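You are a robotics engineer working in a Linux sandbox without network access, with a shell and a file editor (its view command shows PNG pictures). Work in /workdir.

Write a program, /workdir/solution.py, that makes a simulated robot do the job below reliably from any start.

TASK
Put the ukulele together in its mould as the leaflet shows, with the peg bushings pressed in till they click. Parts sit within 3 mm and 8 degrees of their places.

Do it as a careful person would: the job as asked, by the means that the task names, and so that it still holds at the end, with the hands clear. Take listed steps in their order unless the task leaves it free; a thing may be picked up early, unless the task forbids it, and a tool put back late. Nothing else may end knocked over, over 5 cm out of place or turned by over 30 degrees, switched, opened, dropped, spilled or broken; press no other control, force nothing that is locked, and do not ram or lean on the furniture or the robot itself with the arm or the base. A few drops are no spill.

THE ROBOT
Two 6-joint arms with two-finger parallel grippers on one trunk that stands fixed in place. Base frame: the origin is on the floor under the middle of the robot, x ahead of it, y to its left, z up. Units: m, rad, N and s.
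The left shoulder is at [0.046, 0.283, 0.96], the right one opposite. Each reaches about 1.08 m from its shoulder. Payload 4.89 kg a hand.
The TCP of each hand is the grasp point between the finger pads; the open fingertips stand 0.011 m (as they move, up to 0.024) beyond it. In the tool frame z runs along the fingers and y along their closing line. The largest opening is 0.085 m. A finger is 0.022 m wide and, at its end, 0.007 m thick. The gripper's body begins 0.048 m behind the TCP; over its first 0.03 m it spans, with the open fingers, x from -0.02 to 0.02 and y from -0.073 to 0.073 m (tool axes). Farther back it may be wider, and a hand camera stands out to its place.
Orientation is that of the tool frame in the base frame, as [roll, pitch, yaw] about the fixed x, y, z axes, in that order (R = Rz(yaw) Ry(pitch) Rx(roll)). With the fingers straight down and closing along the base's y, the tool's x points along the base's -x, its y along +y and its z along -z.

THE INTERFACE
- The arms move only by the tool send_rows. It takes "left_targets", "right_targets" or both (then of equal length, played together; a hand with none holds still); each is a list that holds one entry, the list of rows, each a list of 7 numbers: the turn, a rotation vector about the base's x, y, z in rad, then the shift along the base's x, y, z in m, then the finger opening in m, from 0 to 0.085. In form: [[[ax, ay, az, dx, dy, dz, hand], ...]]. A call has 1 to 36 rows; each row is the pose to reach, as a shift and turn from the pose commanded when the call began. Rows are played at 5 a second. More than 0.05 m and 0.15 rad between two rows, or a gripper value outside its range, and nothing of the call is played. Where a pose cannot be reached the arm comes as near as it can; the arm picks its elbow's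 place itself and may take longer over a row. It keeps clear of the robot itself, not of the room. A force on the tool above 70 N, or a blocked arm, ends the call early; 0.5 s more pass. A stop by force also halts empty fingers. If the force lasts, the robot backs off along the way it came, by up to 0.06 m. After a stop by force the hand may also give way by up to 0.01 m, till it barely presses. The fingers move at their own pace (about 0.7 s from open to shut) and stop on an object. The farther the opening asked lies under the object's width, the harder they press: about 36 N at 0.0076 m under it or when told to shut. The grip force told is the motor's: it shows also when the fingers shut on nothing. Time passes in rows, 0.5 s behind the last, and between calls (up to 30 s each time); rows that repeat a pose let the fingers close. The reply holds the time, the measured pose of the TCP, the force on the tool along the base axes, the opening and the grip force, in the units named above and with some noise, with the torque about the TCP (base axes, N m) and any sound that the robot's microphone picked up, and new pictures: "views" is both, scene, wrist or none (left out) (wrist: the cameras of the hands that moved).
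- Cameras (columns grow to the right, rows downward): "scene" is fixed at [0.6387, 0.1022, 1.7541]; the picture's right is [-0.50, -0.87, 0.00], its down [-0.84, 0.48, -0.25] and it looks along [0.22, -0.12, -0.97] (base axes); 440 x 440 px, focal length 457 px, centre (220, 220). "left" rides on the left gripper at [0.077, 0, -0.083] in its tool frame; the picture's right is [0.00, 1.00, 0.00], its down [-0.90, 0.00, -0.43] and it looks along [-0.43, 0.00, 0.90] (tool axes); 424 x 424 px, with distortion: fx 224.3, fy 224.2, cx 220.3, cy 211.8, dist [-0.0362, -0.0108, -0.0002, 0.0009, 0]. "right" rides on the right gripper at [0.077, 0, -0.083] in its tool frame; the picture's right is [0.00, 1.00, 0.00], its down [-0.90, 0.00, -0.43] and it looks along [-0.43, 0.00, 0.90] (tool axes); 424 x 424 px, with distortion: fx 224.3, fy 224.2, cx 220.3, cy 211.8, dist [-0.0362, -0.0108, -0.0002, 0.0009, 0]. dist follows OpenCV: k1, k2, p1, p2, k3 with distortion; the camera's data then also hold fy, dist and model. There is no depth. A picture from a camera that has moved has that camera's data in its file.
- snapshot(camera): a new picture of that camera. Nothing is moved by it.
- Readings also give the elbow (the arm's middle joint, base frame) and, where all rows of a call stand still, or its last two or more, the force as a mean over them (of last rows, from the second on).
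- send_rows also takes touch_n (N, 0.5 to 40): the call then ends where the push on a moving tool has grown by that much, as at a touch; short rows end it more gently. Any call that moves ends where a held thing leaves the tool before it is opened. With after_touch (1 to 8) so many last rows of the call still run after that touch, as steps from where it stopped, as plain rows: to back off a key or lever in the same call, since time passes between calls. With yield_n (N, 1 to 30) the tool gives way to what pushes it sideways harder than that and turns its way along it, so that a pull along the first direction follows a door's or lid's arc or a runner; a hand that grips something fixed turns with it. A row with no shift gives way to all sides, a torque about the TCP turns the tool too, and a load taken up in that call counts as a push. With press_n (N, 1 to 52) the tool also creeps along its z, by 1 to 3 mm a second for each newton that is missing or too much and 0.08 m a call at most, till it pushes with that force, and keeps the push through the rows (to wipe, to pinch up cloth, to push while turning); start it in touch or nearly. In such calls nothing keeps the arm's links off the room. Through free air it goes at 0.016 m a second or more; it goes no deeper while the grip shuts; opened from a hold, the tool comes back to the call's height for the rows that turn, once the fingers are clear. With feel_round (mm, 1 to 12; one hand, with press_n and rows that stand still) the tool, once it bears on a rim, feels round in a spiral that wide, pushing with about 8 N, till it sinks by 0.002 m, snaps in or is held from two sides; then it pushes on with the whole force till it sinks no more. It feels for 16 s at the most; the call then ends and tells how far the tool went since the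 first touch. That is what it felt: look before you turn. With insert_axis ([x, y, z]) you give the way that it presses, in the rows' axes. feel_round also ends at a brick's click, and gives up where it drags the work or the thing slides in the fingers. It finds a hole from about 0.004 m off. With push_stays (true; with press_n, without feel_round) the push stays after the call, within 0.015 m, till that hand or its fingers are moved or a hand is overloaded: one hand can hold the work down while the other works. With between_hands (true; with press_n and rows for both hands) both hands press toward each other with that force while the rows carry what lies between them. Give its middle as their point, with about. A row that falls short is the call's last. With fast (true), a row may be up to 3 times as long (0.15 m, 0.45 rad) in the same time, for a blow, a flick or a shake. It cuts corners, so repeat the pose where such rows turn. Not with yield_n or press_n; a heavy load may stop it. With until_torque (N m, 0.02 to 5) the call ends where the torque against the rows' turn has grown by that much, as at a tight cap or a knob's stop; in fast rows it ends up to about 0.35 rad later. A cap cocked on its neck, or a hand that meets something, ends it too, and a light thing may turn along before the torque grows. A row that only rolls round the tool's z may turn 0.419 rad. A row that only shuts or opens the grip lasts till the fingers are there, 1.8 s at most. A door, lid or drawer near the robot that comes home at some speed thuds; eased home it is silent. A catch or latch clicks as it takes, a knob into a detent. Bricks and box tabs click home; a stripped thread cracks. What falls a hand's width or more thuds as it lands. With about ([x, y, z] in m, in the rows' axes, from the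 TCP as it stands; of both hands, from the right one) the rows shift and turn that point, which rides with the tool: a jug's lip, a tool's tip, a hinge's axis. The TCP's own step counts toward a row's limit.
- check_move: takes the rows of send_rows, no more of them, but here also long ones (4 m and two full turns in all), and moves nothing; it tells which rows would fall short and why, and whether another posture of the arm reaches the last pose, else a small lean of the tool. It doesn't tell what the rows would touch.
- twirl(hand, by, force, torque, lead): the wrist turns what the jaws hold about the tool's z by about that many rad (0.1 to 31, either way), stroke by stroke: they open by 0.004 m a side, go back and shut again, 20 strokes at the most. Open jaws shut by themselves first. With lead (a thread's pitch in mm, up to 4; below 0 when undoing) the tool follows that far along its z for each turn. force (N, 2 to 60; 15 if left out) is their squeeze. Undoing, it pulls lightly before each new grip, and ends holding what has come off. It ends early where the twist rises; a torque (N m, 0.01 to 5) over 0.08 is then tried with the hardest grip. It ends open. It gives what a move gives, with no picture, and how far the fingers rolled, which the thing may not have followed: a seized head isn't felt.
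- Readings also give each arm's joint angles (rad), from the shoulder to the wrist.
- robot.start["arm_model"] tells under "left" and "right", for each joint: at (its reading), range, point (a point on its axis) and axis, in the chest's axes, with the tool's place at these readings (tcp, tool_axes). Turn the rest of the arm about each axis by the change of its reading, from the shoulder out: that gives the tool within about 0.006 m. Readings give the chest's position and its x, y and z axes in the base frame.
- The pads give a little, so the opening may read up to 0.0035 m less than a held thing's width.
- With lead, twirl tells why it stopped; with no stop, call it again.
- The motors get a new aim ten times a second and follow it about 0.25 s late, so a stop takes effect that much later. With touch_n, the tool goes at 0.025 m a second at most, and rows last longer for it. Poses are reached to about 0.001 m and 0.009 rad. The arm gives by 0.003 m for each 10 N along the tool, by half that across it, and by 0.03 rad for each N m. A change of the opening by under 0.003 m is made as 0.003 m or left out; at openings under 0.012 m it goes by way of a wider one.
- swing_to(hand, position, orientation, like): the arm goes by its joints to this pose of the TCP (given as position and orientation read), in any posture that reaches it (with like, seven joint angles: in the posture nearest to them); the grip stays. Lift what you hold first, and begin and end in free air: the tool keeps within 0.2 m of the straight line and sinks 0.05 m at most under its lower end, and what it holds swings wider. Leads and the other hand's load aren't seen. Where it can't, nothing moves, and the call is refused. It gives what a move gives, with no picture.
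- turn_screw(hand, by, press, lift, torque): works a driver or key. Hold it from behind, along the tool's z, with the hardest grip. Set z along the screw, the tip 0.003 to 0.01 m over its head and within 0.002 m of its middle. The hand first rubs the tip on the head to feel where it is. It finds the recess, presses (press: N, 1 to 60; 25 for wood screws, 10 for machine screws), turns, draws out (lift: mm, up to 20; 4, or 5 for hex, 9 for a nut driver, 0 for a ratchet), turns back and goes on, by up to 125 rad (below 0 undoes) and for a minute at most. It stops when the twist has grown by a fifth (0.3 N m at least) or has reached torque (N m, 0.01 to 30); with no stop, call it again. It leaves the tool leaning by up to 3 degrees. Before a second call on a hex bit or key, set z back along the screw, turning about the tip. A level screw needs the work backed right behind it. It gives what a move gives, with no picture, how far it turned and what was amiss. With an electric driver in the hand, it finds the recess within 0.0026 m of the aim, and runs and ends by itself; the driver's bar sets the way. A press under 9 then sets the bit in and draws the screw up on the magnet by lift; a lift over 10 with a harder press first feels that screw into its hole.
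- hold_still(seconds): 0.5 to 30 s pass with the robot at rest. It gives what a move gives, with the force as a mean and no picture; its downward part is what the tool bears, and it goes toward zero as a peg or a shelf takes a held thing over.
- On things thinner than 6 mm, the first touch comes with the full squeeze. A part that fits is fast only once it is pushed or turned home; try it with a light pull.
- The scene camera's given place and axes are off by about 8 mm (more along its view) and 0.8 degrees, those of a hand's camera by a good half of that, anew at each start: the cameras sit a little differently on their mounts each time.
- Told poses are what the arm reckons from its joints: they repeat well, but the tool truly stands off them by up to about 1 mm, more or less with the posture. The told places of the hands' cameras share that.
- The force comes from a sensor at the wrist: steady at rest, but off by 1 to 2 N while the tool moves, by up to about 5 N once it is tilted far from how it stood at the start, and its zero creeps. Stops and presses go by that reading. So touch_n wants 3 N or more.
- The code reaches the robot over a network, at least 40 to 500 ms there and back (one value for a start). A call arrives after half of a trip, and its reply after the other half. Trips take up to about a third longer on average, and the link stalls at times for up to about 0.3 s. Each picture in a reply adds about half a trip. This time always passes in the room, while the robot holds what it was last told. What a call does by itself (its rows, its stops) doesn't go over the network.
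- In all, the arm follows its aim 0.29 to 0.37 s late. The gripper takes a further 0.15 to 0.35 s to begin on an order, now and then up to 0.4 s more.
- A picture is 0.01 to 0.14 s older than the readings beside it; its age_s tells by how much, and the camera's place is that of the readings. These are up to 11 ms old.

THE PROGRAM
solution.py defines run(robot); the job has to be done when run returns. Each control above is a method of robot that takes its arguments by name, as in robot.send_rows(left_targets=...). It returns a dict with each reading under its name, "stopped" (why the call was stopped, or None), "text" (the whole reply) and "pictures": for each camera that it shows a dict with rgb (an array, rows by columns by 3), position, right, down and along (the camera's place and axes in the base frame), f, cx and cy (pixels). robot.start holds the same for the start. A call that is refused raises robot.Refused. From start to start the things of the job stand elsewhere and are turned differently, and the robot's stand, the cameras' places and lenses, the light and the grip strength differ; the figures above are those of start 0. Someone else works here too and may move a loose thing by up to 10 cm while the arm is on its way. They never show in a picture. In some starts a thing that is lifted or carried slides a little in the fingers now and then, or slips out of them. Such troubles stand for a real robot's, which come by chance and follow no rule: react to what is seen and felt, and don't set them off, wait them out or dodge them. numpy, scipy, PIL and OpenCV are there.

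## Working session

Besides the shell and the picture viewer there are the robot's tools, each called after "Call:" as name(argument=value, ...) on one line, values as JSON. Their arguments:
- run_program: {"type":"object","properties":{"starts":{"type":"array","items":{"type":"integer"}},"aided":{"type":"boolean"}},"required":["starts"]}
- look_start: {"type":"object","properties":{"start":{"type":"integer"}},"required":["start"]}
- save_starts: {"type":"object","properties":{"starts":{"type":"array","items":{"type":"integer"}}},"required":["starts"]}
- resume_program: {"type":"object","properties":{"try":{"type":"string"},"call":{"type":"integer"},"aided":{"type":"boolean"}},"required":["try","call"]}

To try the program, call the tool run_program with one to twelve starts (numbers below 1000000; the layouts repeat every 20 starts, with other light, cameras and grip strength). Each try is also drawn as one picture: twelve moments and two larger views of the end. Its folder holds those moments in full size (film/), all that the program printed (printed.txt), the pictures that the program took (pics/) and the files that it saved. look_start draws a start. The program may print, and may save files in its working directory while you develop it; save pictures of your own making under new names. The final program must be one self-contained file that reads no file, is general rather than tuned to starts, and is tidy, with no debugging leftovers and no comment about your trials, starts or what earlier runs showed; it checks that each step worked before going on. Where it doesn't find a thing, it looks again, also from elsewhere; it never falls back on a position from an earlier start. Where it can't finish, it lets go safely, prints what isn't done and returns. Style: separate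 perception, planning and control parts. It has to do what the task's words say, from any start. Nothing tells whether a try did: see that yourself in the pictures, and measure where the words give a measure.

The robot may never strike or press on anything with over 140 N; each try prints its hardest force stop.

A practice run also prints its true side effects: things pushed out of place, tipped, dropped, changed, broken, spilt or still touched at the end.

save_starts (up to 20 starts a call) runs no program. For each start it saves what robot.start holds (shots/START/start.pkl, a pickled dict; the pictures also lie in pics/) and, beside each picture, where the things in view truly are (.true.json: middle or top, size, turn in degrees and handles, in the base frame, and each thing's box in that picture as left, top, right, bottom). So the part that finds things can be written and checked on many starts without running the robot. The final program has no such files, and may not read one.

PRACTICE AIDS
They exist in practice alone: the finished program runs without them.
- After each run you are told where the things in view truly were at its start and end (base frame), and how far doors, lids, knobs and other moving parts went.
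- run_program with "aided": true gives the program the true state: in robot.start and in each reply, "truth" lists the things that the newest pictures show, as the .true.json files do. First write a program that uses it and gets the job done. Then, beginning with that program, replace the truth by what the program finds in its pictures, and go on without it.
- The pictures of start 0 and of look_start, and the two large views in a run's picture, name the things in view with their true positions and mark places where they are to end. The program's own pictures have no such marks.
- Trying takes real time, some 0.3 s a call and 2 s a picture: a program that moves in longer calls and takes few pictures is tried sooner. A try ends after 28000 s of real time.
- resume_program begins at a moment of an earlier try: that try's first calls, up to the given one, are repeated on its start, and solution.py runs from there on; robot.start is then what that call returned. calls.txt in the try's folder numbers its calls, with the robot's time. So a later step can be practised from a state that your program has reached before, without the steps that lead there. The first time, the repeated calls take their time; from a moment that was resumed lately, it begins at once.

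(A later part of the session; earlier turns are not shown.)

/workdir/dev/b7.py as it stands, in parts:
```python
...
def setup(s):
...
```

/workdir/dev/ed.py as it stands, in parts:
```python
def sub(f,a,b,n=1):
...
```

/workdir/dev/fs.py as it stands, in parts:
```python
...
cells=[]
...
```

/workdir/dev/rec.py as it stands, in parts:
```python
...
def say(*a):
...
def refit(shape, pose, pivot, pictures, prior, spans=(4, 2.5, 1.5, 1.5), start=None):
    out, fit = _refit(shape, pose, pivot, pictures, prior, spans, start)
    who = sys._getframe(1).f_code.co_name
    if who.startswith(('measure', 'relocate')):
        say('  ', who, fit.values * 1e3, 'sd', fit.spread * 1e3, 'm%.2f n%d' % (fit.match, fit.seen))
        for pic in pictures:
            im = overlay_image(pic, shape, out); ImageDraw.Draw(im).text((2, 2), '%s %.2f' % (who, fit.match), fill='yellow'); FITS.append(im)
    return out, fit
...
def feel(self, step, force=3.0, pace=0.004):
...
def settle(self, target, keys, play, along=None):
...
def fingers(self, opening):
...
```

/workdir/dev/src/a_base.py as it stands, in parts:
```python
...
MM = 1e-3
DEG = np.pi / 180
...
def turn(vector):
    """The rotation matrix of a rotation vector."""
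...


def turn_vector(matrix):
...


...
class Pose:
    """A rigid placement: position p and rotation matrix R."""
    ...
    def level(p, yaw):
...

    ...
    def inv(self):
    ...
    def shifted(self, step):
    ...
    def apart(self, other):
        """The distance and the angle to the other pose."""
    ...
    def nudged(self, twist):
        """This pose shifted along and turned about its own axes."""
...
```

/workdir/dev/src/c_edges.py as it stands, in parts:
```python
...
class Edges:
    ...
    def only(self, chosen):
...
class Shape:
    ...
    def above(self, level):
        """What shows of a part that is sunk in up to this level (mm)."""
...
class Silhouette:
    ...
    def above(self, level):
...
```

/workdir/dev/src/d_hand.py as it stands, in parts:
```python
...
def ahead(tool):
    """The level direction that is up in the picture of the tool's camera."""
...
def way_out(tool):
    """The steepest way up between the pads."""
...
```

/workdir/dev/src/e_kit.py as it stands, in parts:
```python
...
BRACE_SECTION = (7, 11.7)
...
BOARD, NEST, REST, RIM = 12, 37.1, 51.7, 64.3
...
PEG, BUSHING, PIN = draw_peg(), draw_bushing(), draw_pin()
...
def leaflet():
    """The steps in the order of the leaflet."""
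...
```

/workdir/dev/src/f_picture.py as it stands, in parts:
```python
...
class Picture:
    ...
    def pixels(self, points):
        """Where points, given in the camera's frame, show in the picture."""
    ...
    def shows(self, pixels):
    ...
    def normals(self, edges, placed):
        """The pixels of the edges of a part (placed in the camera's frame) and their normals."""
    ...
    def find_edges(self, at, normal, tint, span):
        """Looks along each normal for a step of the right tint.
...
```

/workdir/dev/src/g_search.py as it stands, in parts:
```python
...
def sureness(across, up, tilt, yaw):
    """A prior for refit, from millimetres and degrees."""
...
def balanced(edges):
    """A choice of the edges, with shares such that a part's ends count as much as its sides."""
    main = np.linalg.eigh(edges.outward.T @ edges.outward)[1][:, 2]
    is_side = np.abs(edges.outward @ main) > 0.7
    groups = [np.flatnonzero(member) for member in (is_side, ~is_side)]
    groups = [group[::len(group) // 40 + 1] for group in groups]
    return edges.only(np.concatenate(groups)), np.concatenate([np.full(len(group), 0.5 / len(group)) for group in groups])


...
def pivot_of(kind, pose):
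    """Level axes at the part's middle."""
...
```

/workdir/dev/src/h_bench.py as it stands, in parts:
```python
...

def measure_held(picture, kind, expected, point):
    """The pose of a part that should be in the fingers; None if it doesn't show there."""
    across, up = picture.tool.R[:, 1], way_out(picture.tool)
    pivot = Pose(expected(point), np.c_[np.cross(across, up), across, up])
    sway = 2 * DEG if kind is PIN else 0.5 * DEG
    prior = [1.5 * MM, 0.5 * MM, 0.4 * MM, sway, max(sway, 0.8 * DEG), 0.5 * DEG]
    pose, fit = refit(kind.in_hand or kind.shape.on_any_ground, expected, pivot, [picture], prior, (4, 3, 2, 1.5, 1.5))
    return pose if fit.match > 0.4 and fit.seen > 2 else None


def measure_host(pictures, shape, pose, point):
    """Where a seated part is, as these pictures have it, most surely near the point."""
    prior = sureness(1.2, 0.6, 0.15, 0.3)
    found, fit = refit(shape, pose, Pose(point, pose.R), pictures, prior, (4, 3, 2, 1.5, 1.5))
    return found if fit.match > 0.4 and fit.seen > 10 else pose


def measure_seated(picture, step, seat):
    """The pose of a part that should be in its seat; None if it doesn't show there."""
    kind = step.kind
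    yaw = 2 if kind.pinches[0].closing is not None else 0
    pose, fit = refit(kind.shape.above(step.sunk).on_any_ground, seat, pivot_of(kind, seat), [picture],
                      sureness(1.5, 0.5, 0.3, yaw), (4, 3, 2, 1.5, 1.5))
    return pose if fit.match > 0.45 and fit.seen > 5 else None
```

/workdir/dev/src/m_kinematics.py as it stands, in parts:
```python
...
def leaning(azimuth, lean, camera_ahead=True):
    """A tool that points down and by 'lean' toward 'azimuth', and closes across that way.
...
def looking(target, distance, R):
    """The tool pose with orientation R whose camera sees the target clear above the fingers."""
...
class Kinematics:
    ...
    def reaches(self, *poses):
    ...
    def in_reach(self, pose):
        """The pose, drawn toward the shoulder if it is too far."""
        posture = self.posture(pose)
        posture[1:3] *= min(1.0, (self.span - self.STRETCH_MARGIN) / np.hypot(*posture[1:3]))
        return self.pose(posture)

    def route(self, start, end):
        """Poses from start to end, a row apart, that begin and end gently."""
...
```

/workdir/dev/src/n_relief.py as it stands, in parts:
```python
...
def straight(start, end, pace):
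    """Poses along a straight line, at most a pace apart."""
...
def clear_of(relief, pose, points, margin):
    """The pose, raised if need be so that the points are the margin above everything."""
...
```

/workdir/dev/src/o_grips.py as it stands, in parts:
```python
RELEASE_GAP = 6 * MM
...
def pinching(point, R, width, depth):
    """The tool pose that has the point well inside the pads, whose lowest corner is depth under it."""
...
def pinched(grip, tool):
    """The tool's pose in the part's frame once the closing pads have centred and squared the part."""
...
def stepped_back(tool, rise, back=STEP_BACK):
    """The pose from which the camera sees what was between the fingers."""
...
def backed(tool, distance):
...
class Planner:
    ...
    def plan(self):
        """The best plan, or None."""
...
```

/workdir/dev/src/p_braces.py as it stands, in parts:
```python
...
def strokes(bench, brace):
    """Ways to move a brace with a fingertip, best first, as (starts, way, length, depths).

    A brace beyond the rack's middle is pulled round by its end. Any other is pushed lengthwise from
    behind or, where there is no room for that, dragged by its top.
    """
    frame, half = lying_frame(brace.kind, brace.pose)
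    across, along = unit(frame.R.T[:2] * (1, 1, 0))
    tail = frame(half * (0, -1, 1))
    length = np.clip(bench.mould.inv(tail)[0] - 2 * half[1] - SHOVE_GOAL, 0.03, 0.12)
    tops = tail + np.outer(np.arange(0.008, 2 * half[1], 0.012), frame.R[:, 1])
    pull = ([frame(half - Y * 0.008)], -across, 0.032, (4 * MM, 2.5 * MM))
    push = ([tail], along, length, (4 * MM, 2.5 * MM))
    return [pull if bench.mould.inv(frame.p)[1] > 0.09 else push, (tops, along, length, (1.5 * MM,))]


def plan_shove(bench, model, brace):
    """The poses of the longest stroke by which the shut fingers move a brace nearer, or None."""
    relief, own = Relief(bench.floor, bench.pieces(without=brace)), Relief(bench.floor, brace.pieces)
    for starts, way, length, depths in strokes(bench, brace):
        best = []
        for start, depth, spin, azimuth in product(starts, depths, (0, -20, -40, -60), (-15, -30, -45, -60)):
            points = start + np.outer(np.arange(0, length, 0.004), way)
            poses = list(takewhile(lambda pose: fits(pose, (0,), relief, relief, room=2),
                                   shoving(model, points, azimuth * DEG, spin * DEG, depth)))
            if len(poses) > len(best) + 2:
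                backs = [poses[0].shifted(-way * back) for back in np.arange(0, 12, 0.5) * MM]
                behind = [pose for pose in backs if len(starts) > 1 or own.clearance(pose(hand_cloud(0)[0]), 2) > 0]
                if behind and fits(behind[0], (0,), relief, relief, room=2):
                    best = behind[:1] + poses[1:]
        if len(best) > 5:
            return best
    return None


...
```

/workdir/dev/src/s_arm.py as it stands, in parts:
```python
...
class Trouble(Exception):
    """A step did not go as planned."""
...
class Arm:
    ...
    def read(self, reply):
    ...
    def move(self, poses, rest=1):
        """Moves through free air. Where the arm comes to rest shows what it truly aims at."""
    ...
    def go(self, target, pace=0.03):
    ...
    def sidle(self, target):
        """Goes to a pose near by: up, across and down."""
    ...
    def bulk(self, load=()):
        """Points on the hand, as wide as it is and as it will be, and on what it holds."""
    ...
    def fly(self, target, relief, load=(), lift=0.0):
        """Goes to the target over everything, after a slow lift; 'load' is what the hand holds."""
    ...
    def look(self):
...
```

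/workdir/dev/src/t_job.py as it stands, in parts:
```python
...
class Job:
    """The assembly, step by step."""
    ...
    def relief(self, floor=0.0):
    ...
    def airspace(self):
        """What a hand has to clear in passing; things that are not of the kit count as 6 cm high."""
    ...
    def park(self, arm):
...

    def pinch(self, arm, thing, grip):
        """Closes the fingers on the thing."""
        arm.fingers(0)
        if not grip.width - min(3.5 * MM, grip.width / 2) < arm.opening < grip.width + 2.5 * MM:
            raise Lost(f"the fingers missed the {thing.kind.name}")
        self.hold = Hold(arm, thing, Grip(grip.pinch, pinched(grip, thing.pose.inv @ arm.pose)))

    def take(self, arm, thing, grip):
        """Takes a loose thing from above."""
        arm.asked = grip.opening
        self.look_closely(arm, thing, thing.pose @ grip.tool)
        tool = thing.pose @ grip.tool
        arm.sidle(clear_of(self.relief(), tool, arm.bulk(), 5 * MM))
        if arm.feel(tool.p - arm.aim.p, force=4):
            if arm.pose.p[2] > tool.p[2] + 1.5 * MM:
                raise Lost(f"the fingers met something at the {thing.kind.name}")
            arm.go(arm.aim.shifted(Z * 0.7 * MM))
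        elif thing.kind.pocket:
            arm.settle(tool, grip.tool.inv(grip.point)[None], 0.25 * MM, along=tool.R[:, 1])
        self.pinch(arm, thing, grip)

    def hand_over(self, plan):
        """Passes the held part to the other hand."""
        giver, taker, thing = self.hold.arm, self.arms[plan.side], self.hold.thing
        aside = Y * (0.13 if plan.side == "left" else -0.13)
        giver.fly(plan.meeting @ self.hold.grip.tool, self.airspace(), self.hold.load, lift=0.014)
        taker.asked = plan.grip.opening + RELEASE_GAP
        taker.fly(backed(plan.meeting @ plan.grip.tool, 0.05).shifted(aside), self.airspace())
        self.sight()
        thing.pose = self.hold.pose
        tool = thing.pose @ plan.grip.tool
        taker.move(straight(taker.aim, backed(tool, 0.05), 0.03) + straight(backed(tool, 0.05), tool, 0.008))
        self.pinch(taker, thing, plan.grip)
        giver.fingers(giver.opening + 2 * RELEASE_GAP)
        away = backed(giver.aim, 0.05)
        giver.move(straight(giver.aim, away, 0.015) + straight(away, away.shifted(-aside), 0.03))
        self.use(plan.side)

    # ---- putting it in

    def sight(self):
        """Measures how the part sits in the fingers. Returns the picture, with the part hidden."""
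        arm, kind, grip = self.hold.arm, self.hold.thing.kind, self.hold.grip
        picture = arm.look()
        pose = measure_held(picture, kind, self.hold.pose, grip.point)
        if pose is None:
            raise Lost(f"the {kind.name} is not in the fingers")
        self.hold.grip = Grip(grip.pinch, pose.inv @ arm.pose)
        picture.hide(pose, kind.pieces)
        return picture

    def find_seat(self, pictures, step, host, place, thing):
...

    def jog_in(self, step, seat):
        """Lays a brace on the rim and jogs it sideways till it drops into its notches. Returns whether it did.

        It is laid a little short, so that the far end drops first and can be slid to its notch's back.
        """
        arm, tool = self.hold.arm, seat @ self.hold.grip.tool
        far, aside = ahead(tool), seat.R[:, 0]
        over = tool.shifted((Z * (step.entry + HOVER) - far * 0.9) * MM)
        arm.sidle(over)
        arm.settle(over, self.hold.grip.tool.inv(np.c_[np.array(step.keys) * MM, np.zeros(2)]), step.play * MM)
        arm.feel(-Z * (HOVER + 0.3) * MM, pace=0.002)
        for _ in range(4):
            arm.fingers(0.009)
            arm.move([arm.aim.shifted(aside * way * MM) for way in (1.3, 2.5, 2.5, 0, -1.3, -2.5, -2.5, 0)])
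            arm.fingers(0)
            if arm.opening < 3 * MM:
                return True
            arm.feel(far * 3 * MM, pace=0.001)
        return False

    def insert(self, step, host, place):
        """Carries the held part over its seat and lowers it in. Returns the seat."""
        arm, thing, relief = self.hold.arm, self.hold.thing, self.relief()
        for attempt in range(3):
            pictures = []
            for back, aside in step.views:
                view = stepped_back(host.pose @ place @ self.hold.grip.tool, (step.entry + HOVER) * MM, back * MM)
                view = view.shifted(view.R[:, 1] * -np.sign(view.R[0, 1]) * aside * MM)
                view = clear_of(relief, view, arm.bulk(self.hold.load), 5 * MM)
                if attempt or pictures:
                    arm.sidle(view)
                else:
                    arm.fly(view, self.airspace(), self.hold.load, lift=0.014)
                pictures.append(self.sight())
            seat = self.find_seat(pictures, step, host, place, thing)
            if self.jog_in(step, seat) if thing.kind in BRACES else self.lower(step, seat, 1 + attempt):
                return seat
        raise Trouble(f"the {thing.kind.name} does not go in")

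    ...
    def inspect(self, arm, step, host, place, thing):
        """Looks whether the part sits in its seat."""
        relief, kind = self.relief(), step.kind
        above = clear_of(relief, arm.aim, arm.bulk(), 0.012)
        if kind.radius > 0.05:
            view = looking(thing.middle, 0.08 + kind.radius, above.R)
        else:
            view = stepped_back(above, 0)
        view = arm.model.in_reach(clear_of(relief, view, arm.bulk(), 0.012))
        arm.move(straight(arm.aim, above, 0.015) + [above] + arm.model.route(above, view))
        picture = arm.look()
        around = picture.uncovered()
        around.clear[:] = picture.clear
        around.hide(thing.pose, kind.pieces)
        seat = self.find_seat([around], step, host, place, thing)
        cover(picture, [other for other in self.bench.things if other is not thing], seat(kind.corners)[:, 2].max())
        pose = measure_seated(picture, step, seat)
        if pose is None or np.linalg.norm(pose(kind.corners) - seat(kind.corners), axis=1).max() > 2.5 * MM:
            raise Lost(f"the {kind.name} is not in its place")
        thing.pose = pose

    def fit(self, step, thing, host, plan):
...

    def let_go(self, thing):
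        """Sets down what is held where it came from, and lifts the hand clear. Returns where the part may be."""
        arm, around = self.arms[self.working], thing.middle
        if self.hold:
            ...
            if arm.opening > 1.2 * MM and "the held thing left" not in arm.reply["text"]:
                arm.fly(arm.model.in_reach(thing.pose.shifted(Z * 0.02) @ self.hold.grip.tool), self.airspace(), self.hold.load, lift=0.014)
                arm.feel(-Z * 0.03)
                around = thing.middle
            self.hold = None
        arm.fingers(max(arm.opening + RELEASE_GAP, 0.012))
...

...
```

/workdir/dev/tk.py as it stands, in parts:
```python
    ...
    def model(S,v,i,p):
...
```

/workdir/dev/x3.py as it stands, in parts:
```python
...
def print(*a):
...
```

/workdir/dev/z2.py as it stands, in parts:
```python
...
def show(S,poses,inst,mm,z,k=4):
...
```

View /workdir/v/b.png

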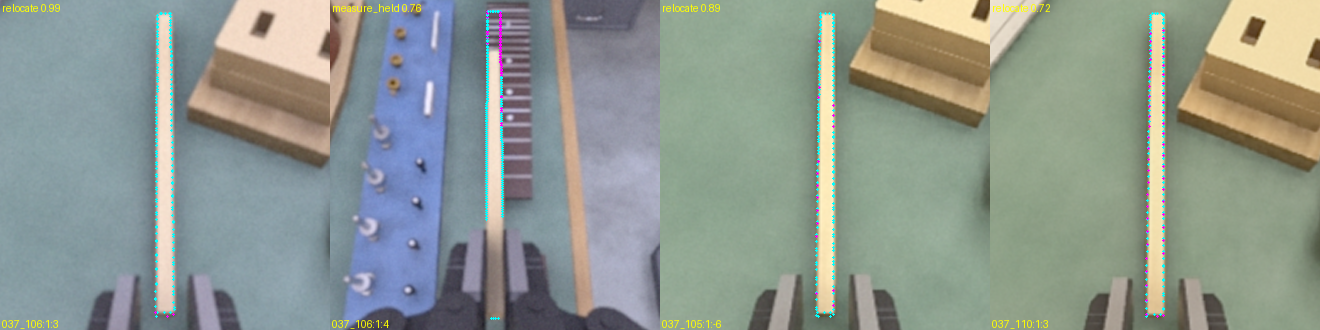

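```bash
cd /workdir/dev
python - <<'E'
from ed import sub
# --- perception
s=open('src/h_bench.py').read()
i=s.index('def measure_held'); j=s.index('def measure_host')
s=s[:i]+'''def agreement(picture, shape, pose, span=1.0):
    """The share of a part's edges that show within a span (pixels); its ends count as much as its sides."""
    placed = picture.camera.inv @ pose
    edges = shape(placed.inv.p)
    edges = edges.only(picture.shows(picture.pixels(placed(edges.point))))
    if len(edges.point) < 3:
        return 0.0
    edges, shares = balanced(edges)
    offset, weight = picture.find_edges(*picture.normals(edges, placed), edges.tint, max(span, 1.5))
    return float(shares @ ((np.abs(offset) < span) & (weight > 0.2)) / shares.sum())


def measure_held(picture, kind, expected, point):
    """The pose of a part that should be in the fingers, though it may have slid; None if it doesn't show."""
    across, up = picture.tool.R[:, 1], way_out(picture.tool)
    pivot = Pose(expected(point), np.c_[np.cross(across, up), across, up])
    shape, local = kind.in_hand or kind.shape.on_any_ground, pivot.inv @ expected
    sway = 2 * DEG if kind is PIN else 0.5 * DEG
    prior = np.array([1.5 * MM, 0.5 * MM, 0.4 * MM, sway, max(sway, 0.8 * DEG), 0.5 * DEG])
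    pose = refit(shape, expected, pivot, [picture], prior, (4, 3, 2, 1.5, 1.5))[0]
    best = agreement(picture, shape, pose)
    if best < 0.8:
        slides = [np.array([x * MM, 0, z * MM, 0, pitch * DEG, 0])
                  for x, z, pitch in product(range(-10, 11, 2), (0, -3, -6), range(-30, 31, 3))]
        slides.sort(key=lambda slide: np.linalg.norm(slide * (10, 0, 10, 0, 0.3, 0))
                    - agreement(picture, shape, pivot.nudged(slide) @ local, 2.5))
        for slide in slides[:6]:
            moved = pivot.nudged(slide)
            other = refit(shape, moved @ local, moved, [picture], prior * (1, 1, 3, 1, 2, 1), (3, 2, 1.5, 1.5))[0]
            if (score := agreement(picture, shape, other) - 0.1) > best:
                pose, best = other, score
    return pose if best > 0.45 else None


'''+s[j:]
open('src/h_bench.py','w').write(s)
sub('h_bench.py','''    pose, fit = refit(kind.shape.above(step.sunk).on_any_ground, seat, pivot_of(kind, seat), [picture],
                      sureness(1.5, 0.5, 0.3, yaw), (4, 3, 2, 1.5, 1.5))
    return pose if fit.match > 0.45 and fit.seen > 5 else None
''','''    shape = kind.shape.above(step.sunk).on_any_ground
    pose = refit(shape, seat, pivot_of(kind, seat), [picture], sureness(1.5, 0.5, 0.3, yaw), (4, 3, 2, 1.5, 1.5))[0]
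    return pose if agreement(picture, shape, pose) > (0.7 if kind in BRACES else 0.45) else None
''')
sub('g_search.py',"np.full(len(group), 0.5 / len(group))","np.full(len(group), 0.5 / max(len(group), 1))")
# --- kinematics
sub('m_kinematics.py','''        """The pose, drawn toward the shoulder if it is too far."""
        posture = self.posture(pose)
''','''        """The pose, drawn toward the shoulder if it is too far, and turned back if the wrist ends before it."""
        posture = self.posture(pose)
        posture[5] = np.clip(posture[5], self.SPIN_MARGIN - self.spin, self.spin - self.SPIN_MARGIN)
''')
# --- braces
open('src/p_braces.py','a').write('''

def rocking(kind, far, side, roll=20 * DEG):
    """The way of a brace into its notches, which leave it almost no play, in the frame of its seat.

    It enters rolled and with the far end lower, so that one corner finds its notch with room to spare.
    That corner goes to the notch's back, the other end comes down, and the brace is laid against
    one cheek and set upright. 'far' and 'side' are the signs of that corner's y and x.
    """
    half = kind.corners.max(0) * (side, far, 0)

    def stance(roll, lift, inset, short, depth):
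        R = turn(-X * far * lift * MM / abs(2 * half[1])) @ turn(Y * side * roll)
        return Pose(half + np.array([-side * inset, -far * short, BRACE_SECTION[1] - depth]) * MM - R @ half, R)

    entry = [stance(roll, 4.5, 1.6, 1.1, depth) for depth in (-3, 0, 2.1)]
    way = [entry[-1], stance(roll, 4.5, 1.6, -0.8, 2.1), stance(roll, 0, 1.6, -0.8, 2.1)]
    way += [stance(angle, 0, 2.1 * np.tan(angle) - 0.8, -0.8, 2.1) for angle in np.linspace(roll, 0, 8)]
    way += [stance(0, 0, -0.2, -0.2, 2.6)]
    return entry, [pose for a, b in zip(way, way[1:]) for pose in straight(a, b, MM)]
''')
sub('p_braces.py','''    push = ([tail], along, length, (4 * MM, 2.5 * MM))''','''    push = ([tail], along, length, (6.5 * MM, 4 * MM, 2.5 * MM))''')
sub('p_braces.py','''product(starts, depths, (0, -20, -40, -60), (-15, -30, -45, -60))''','''product(starts, depths, (0, -20, -40), (8, 0, -15, -30, -45))''')
s=open('src/t_job.py').read()
i=s.index('    def jog_in'); j=s.index('    def insert')
s=s[:i]+'''    def rock_in(self, step, seat):
        """Rocks a brace into its notches. Returns whether it went in."""
        arm, grip = self.hold.arm, self.hold.grip
        far = np.sign(ahead(seat @ grip.tool) @ seat.R[:, 1])
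        for roll, side in product(np.array([20, 14, 8]) * DEG, (1, -1)):
            entry, way = ([seat @ pose @ grip.tool for pose in poses] for poses in rocking(step.kind, far, side, roll))
            if arm.model.reaches(*entry, *way):
                break
        else:
            raise Trouble(f"the {step.kind.name} cannot be brought to its seat")
        arm.sidle(entry[0])
        arm.settle(entry[0], grip.tool.inv(np.c_[np.array(step.keys) * MM, np.zeros(2)]), step.play * MM)
        arm.feel(entry[-1].p - entry[0].p, pace=0.001)
        if arm.pose.p[2] > entry[1].p[2] - 0.5 * MM:
            return False
        arm.move(way)
        arm.feel(-Z * 0.005, pace=0.002)
        return True

'''+s[j:]
i=s.index('    def hand_over'); j=s.index('    # ---- putting it in')
s=s[:i]+'''    def hand_over(self, plan):
        """Passes the held part to the other hand."""
        giver, taker, thing = self.hold.arm, self.arms[plan.side], self.hold.thing
        aside = Y * (0.13 if plan.side == "left" else -0.13)
        giver.fly(plan.meeting @ self.hold.grip.tool, self.airspace(), self.hold.load, lift=0.014)
        self.sight()
        pose = self.hold.pose
        tool = pose @ plan.grip.tool
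        near = backed(tool, 0.05)
        if pose.apart(plan.meeting)[1] > 8 * DEG or not taker.model.reaches(tool, near):
            raise Trouble(f"the {thing.kind.name} has turned in the fingers")
        taker.asked = plan.grip.opening + RELEASE_GAP
        taker.fly(near.shifted(aside), self.airspace())
        try:
            taker.move(straight(taker.aim, near, 0.03) + straight(near, tool, 0.008))
            self.pinch(taker, thing, plan.grip, pose)
        except Trouble:
            self.withdraw(taker, aside)
            raise
        self.working = plan.side
        self.withdraw(giver, -aside)

    def withdraw(self, arm, aside):
        """Takes a hand away from a part that the other one holds."""
        arm.fingers(0.02)
        away = backed(arm.aim, 0.05)
        arm.move(straight(arm.aim, away, 0.015) + straight(away, away.shifted(aside), 0.03))
        self.park(arm)

'''+s[j:]
open('src/t_job.py','w').write(s)
sub('t_job.py','self.jog_in(step, seat)','self.rock_in(step, seat)')
sub('t_job.py','''    def pinch(self, arm, thing, grip):
        """Closes the fingers on the thing."""''','''    def pinch(self, arm, thing, grip, pose):
        """Closes the fingers on the thing, which is at this pose."""''')
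sub('t_job.py','pinched(grip, thing.pose.inv @ arm.pose)','pinched(grip, pose.inv @ arm.pose)')
sub('t_job.py','''        self.pinch(arm, thing, grip)
''','''        self.pinch(arm, thing, grip, thing.pose)
''')
sub('t_job.py','''        if kind.radius > 0.05:
            view = looking(thing.middle, 0.08 + kind.radius, above.R)
        else:
            view = stepped_back(above, 0)
        view = arm.model.in_reach(clear_of(relief, view, arm.bulk(), 0.012))
        arm.move(straight(arm.aim, above, 0.015) + [above] + arm.model.route(above, view))
        picture = arm.look()
''','''        if kind.radius > 0.05:
            arm.go(above, 0.015)
            picture = self.view(arm.side, thing.middle, 0.09 + kind.radius)
        else:
            arm.sidle(clear_of(relief, stepped_back(above, 0), arm.bulk(), 0.012))
            picture = arm.look()
''')
sub('t_job.py','''                arm.fly(arm.model.in_reach(thing.pose.shifted(Z * 0.02) @ self.hold.grip.tool), self.airspace(), self.hold.load, lift=0.014)
                arm.feel(-Z * 0.03)
                around = thing.middle
''','''                around = self.put_down()
''')
sub('t_job.py','''    def let_go(self, thing):''','''    def put_down(self):
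        """Sets the held part down where it came from or, if that is out of reach, across the body."""
        arm, thing, grip = self.hold.arm, self.hold.thing, self.hold.grip
        for pose in (thing.pose, *(self.bench.mould @ Pose.level(np.array([105, 0, RIM]) * MM, yaw) for yaw in (0, np.pi))):
            tool = clear_of(self.relief(), pose.shifted(Z * 0.015) @ grip.tool, arm.bulk(self.hold.load), 0.005)
            if arm.model.reaches(tool):
                arm.fly(tool, self.airspace(), self.hold.load, lift=0.014)
                arm.feel(Z * ((pose @ grip.tool).p[2] - tool.p[2] - 2 * MM))
                break
        return self.hold.pose(thing.kind.middle)

    def let_go(self, thing):''')
sub('/workdir/dev/rec.py',"""        say('  ', who, fit.values * 1e3, 'sd', fit.spread * 1e3, 'm%.2f n%d' % (fit.match, fit.seen))
""","""        say('  ', who, fit.values * 1e3, 'm%.2f a%.2f n%d' % (fit.match, agreement(pictures[-1], shape, out), fit.seen))
""")
open('/workdir/dev/rec.py','a').write('''_sight = Job.sight
def sight(self):
    before = self.hold.pose; kind = self.hold.thing.kind; arm = self.hold.arm
    try: return _sight(self)
    finally:
        after = self.hold.pose; T = [t for t in self.robot.log[-1][2].get('truth', []) if kind.name.split()[-1] in t['name']]
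        m0, m1 = before(kind.middle), after(kind.middle); T = sorted(T, key=lambda t: np.linalg.norm(t['centre'] - m0))[:1]
        say('   sight moved', (m1 - m0) * 1e3, np.degrees(turn_vector(after.R @ before.R.T)), *[('truth', np.round((t['centre'] - m1) * 1e3, 1).tolist(), t['tilt'], round(np.degrees(after.tilt))) for t in T])
Job.sight = sight
''')
E
./build.sh x3.py; cat > c5.py <<'E'
from b7 import *
b,models=setup(2)
for step,side,lean in ((leaflet()[0],'left',30),(leaflet()[1],'right',38),(leaflet()[1],'right',27)):
    seat=b.mould@step.seat; T=pinching(seat(np.array([0,0,8])*MM),leaning(0,lean*DEG),.007,.005); g=seat.inv@T
    for s in (1,-1):
        e,w=rocking(step.kind,1,s); P=[seat@p@g for p in e+w]; m=models[side]
        print(side,s,m.reaches(*P),len(w),np.round([m.posture(P[0])[5],m.posture(P[-1])[5],np.hypot(*m.posture(P[0])[1:3])],3))
for p in e+w: print((p(step.kind.corners)[step.kind.corners[:,2]==0]*1e3).round(1).ravel())
E
python c5.py | head -30
```

```text
2296 ../solution.py
left 1 False 15 [2.86 2.8  0.85]
left -1 True 15 [2.69 2.8  0.78]
right 1 False 15 [-2.89 -3.04  0.68]
right -1 False 15 [ 3.12 -3.03  0.72]
right 1 True 15 [-2.95 -3.03  0.71]
right -1 False 15 [-3.09 -3.03  0.75]
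[ -1.9 -80.   19.2   4.7 -80.   21.6   4.7  78.   17.1  -1.9  77.9  14.7]
[ -1.9 -80.   16.2   4.7 -80.   18.6   4.7  78.   14.1  -1.9  77.9  11.7]
[ -1.9 -80.   14.1   4.7 -80.   16.5   4.7  78.   12.   -1.9  77.9   9.6]
[ -1.9 -79.1  14.1   4.7 -79.   16.5   4.7  78.9  12.   -1.9  78.9   9.6]
[ -1.9 -78.1  14.1   4.7 -78.1  16.5   4.7  79.9  12.   -1.9  79.8   9.6]
[ -1.9 -78.2  12.6   4.7 -78.1  15.    4.7  79.9  12.   -1.9  79.8   9.6]
[ -1.9 -78.2  11.1   4.7 -78.2  13.5   4.7  79.8  12.   -1.9  79.8   9.6]
[ -1.9 -78.2   9.6   4.7 -78.2  12.    4.7  79.8  12.   -1.9  79.8   9.6]
[ -2.7 -78.2   9.6   3.9 -78.2  12.    3.9  79.8  12.   -2.7  79.8   9.6]
[ -3.5 -78.2   9.6   3.  -78.2  12.    3.   79.8  12.   -3.5  79.8   9.6]
[ -3.7 -78.2   9.6   3.  -78.2  11.7   3.   79.8  11.7  -3.7  79.8   9.6]
[ -3.8 -78.2   9.6   3.  -78.2  11.3   3.   79.8  11.3  -3.8  79.8   9.6]
[ -3.9 -78.2   9.6   3.  -78.2  11.    3.   79.8  11.   -3.9  79.8   9.6]
[ -4.  -78.2   9.6   2.9 -78.2  10.6   2.9  79.8  10.6  -4.   79.8   9.6]
[ -4.1 -78.2   9.6   2.9 -78.2  10.3   2.9  79.8  10.3  -4.1  79.8   9.6]
[ -4.2 -78.2   9.6   2.8 -78.2   9.9   2.8  79.8   9.9  -4.2  79.8   9.6]
[ -4.3 -78.2   9.6   2.7 -78.2   9.6   2.7  79.8   9.6  -4.3  79.8   9.6]
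[ -3.7 -78.8   9.1   3.3 -78.8   9.1   3.3  79.2   9.1  -3.7  79.2   9.1]
```

```bash
cd /workdir; wc dev/src/*.py
```

```text
  105   345  3030 dev/src/a_base.py
  169   870  7021 dev/src/c_edges.py
   56   412  2405 dev/src/d_hand.py
  275  1827 13691 dev/src/e_kit.py
  158   923  7569 dev/src/f_picture.py
  124   795  6532 dev/src/g_search.py
  246  1541 12312 dev/src/h_bench.py
  101   616  4766 dev/src/m_kinematics.py
   54   295  2327 dev/src/n_relief.py
  185  1010  8181 dev/src/o_grips.py
  123   940  6262 dev/src/p_braces.py
  145   757  7055 dev/src/s_arm.py
  400  1863 17901 dev/src/t_job.py
 2141 12194 99052 total
```

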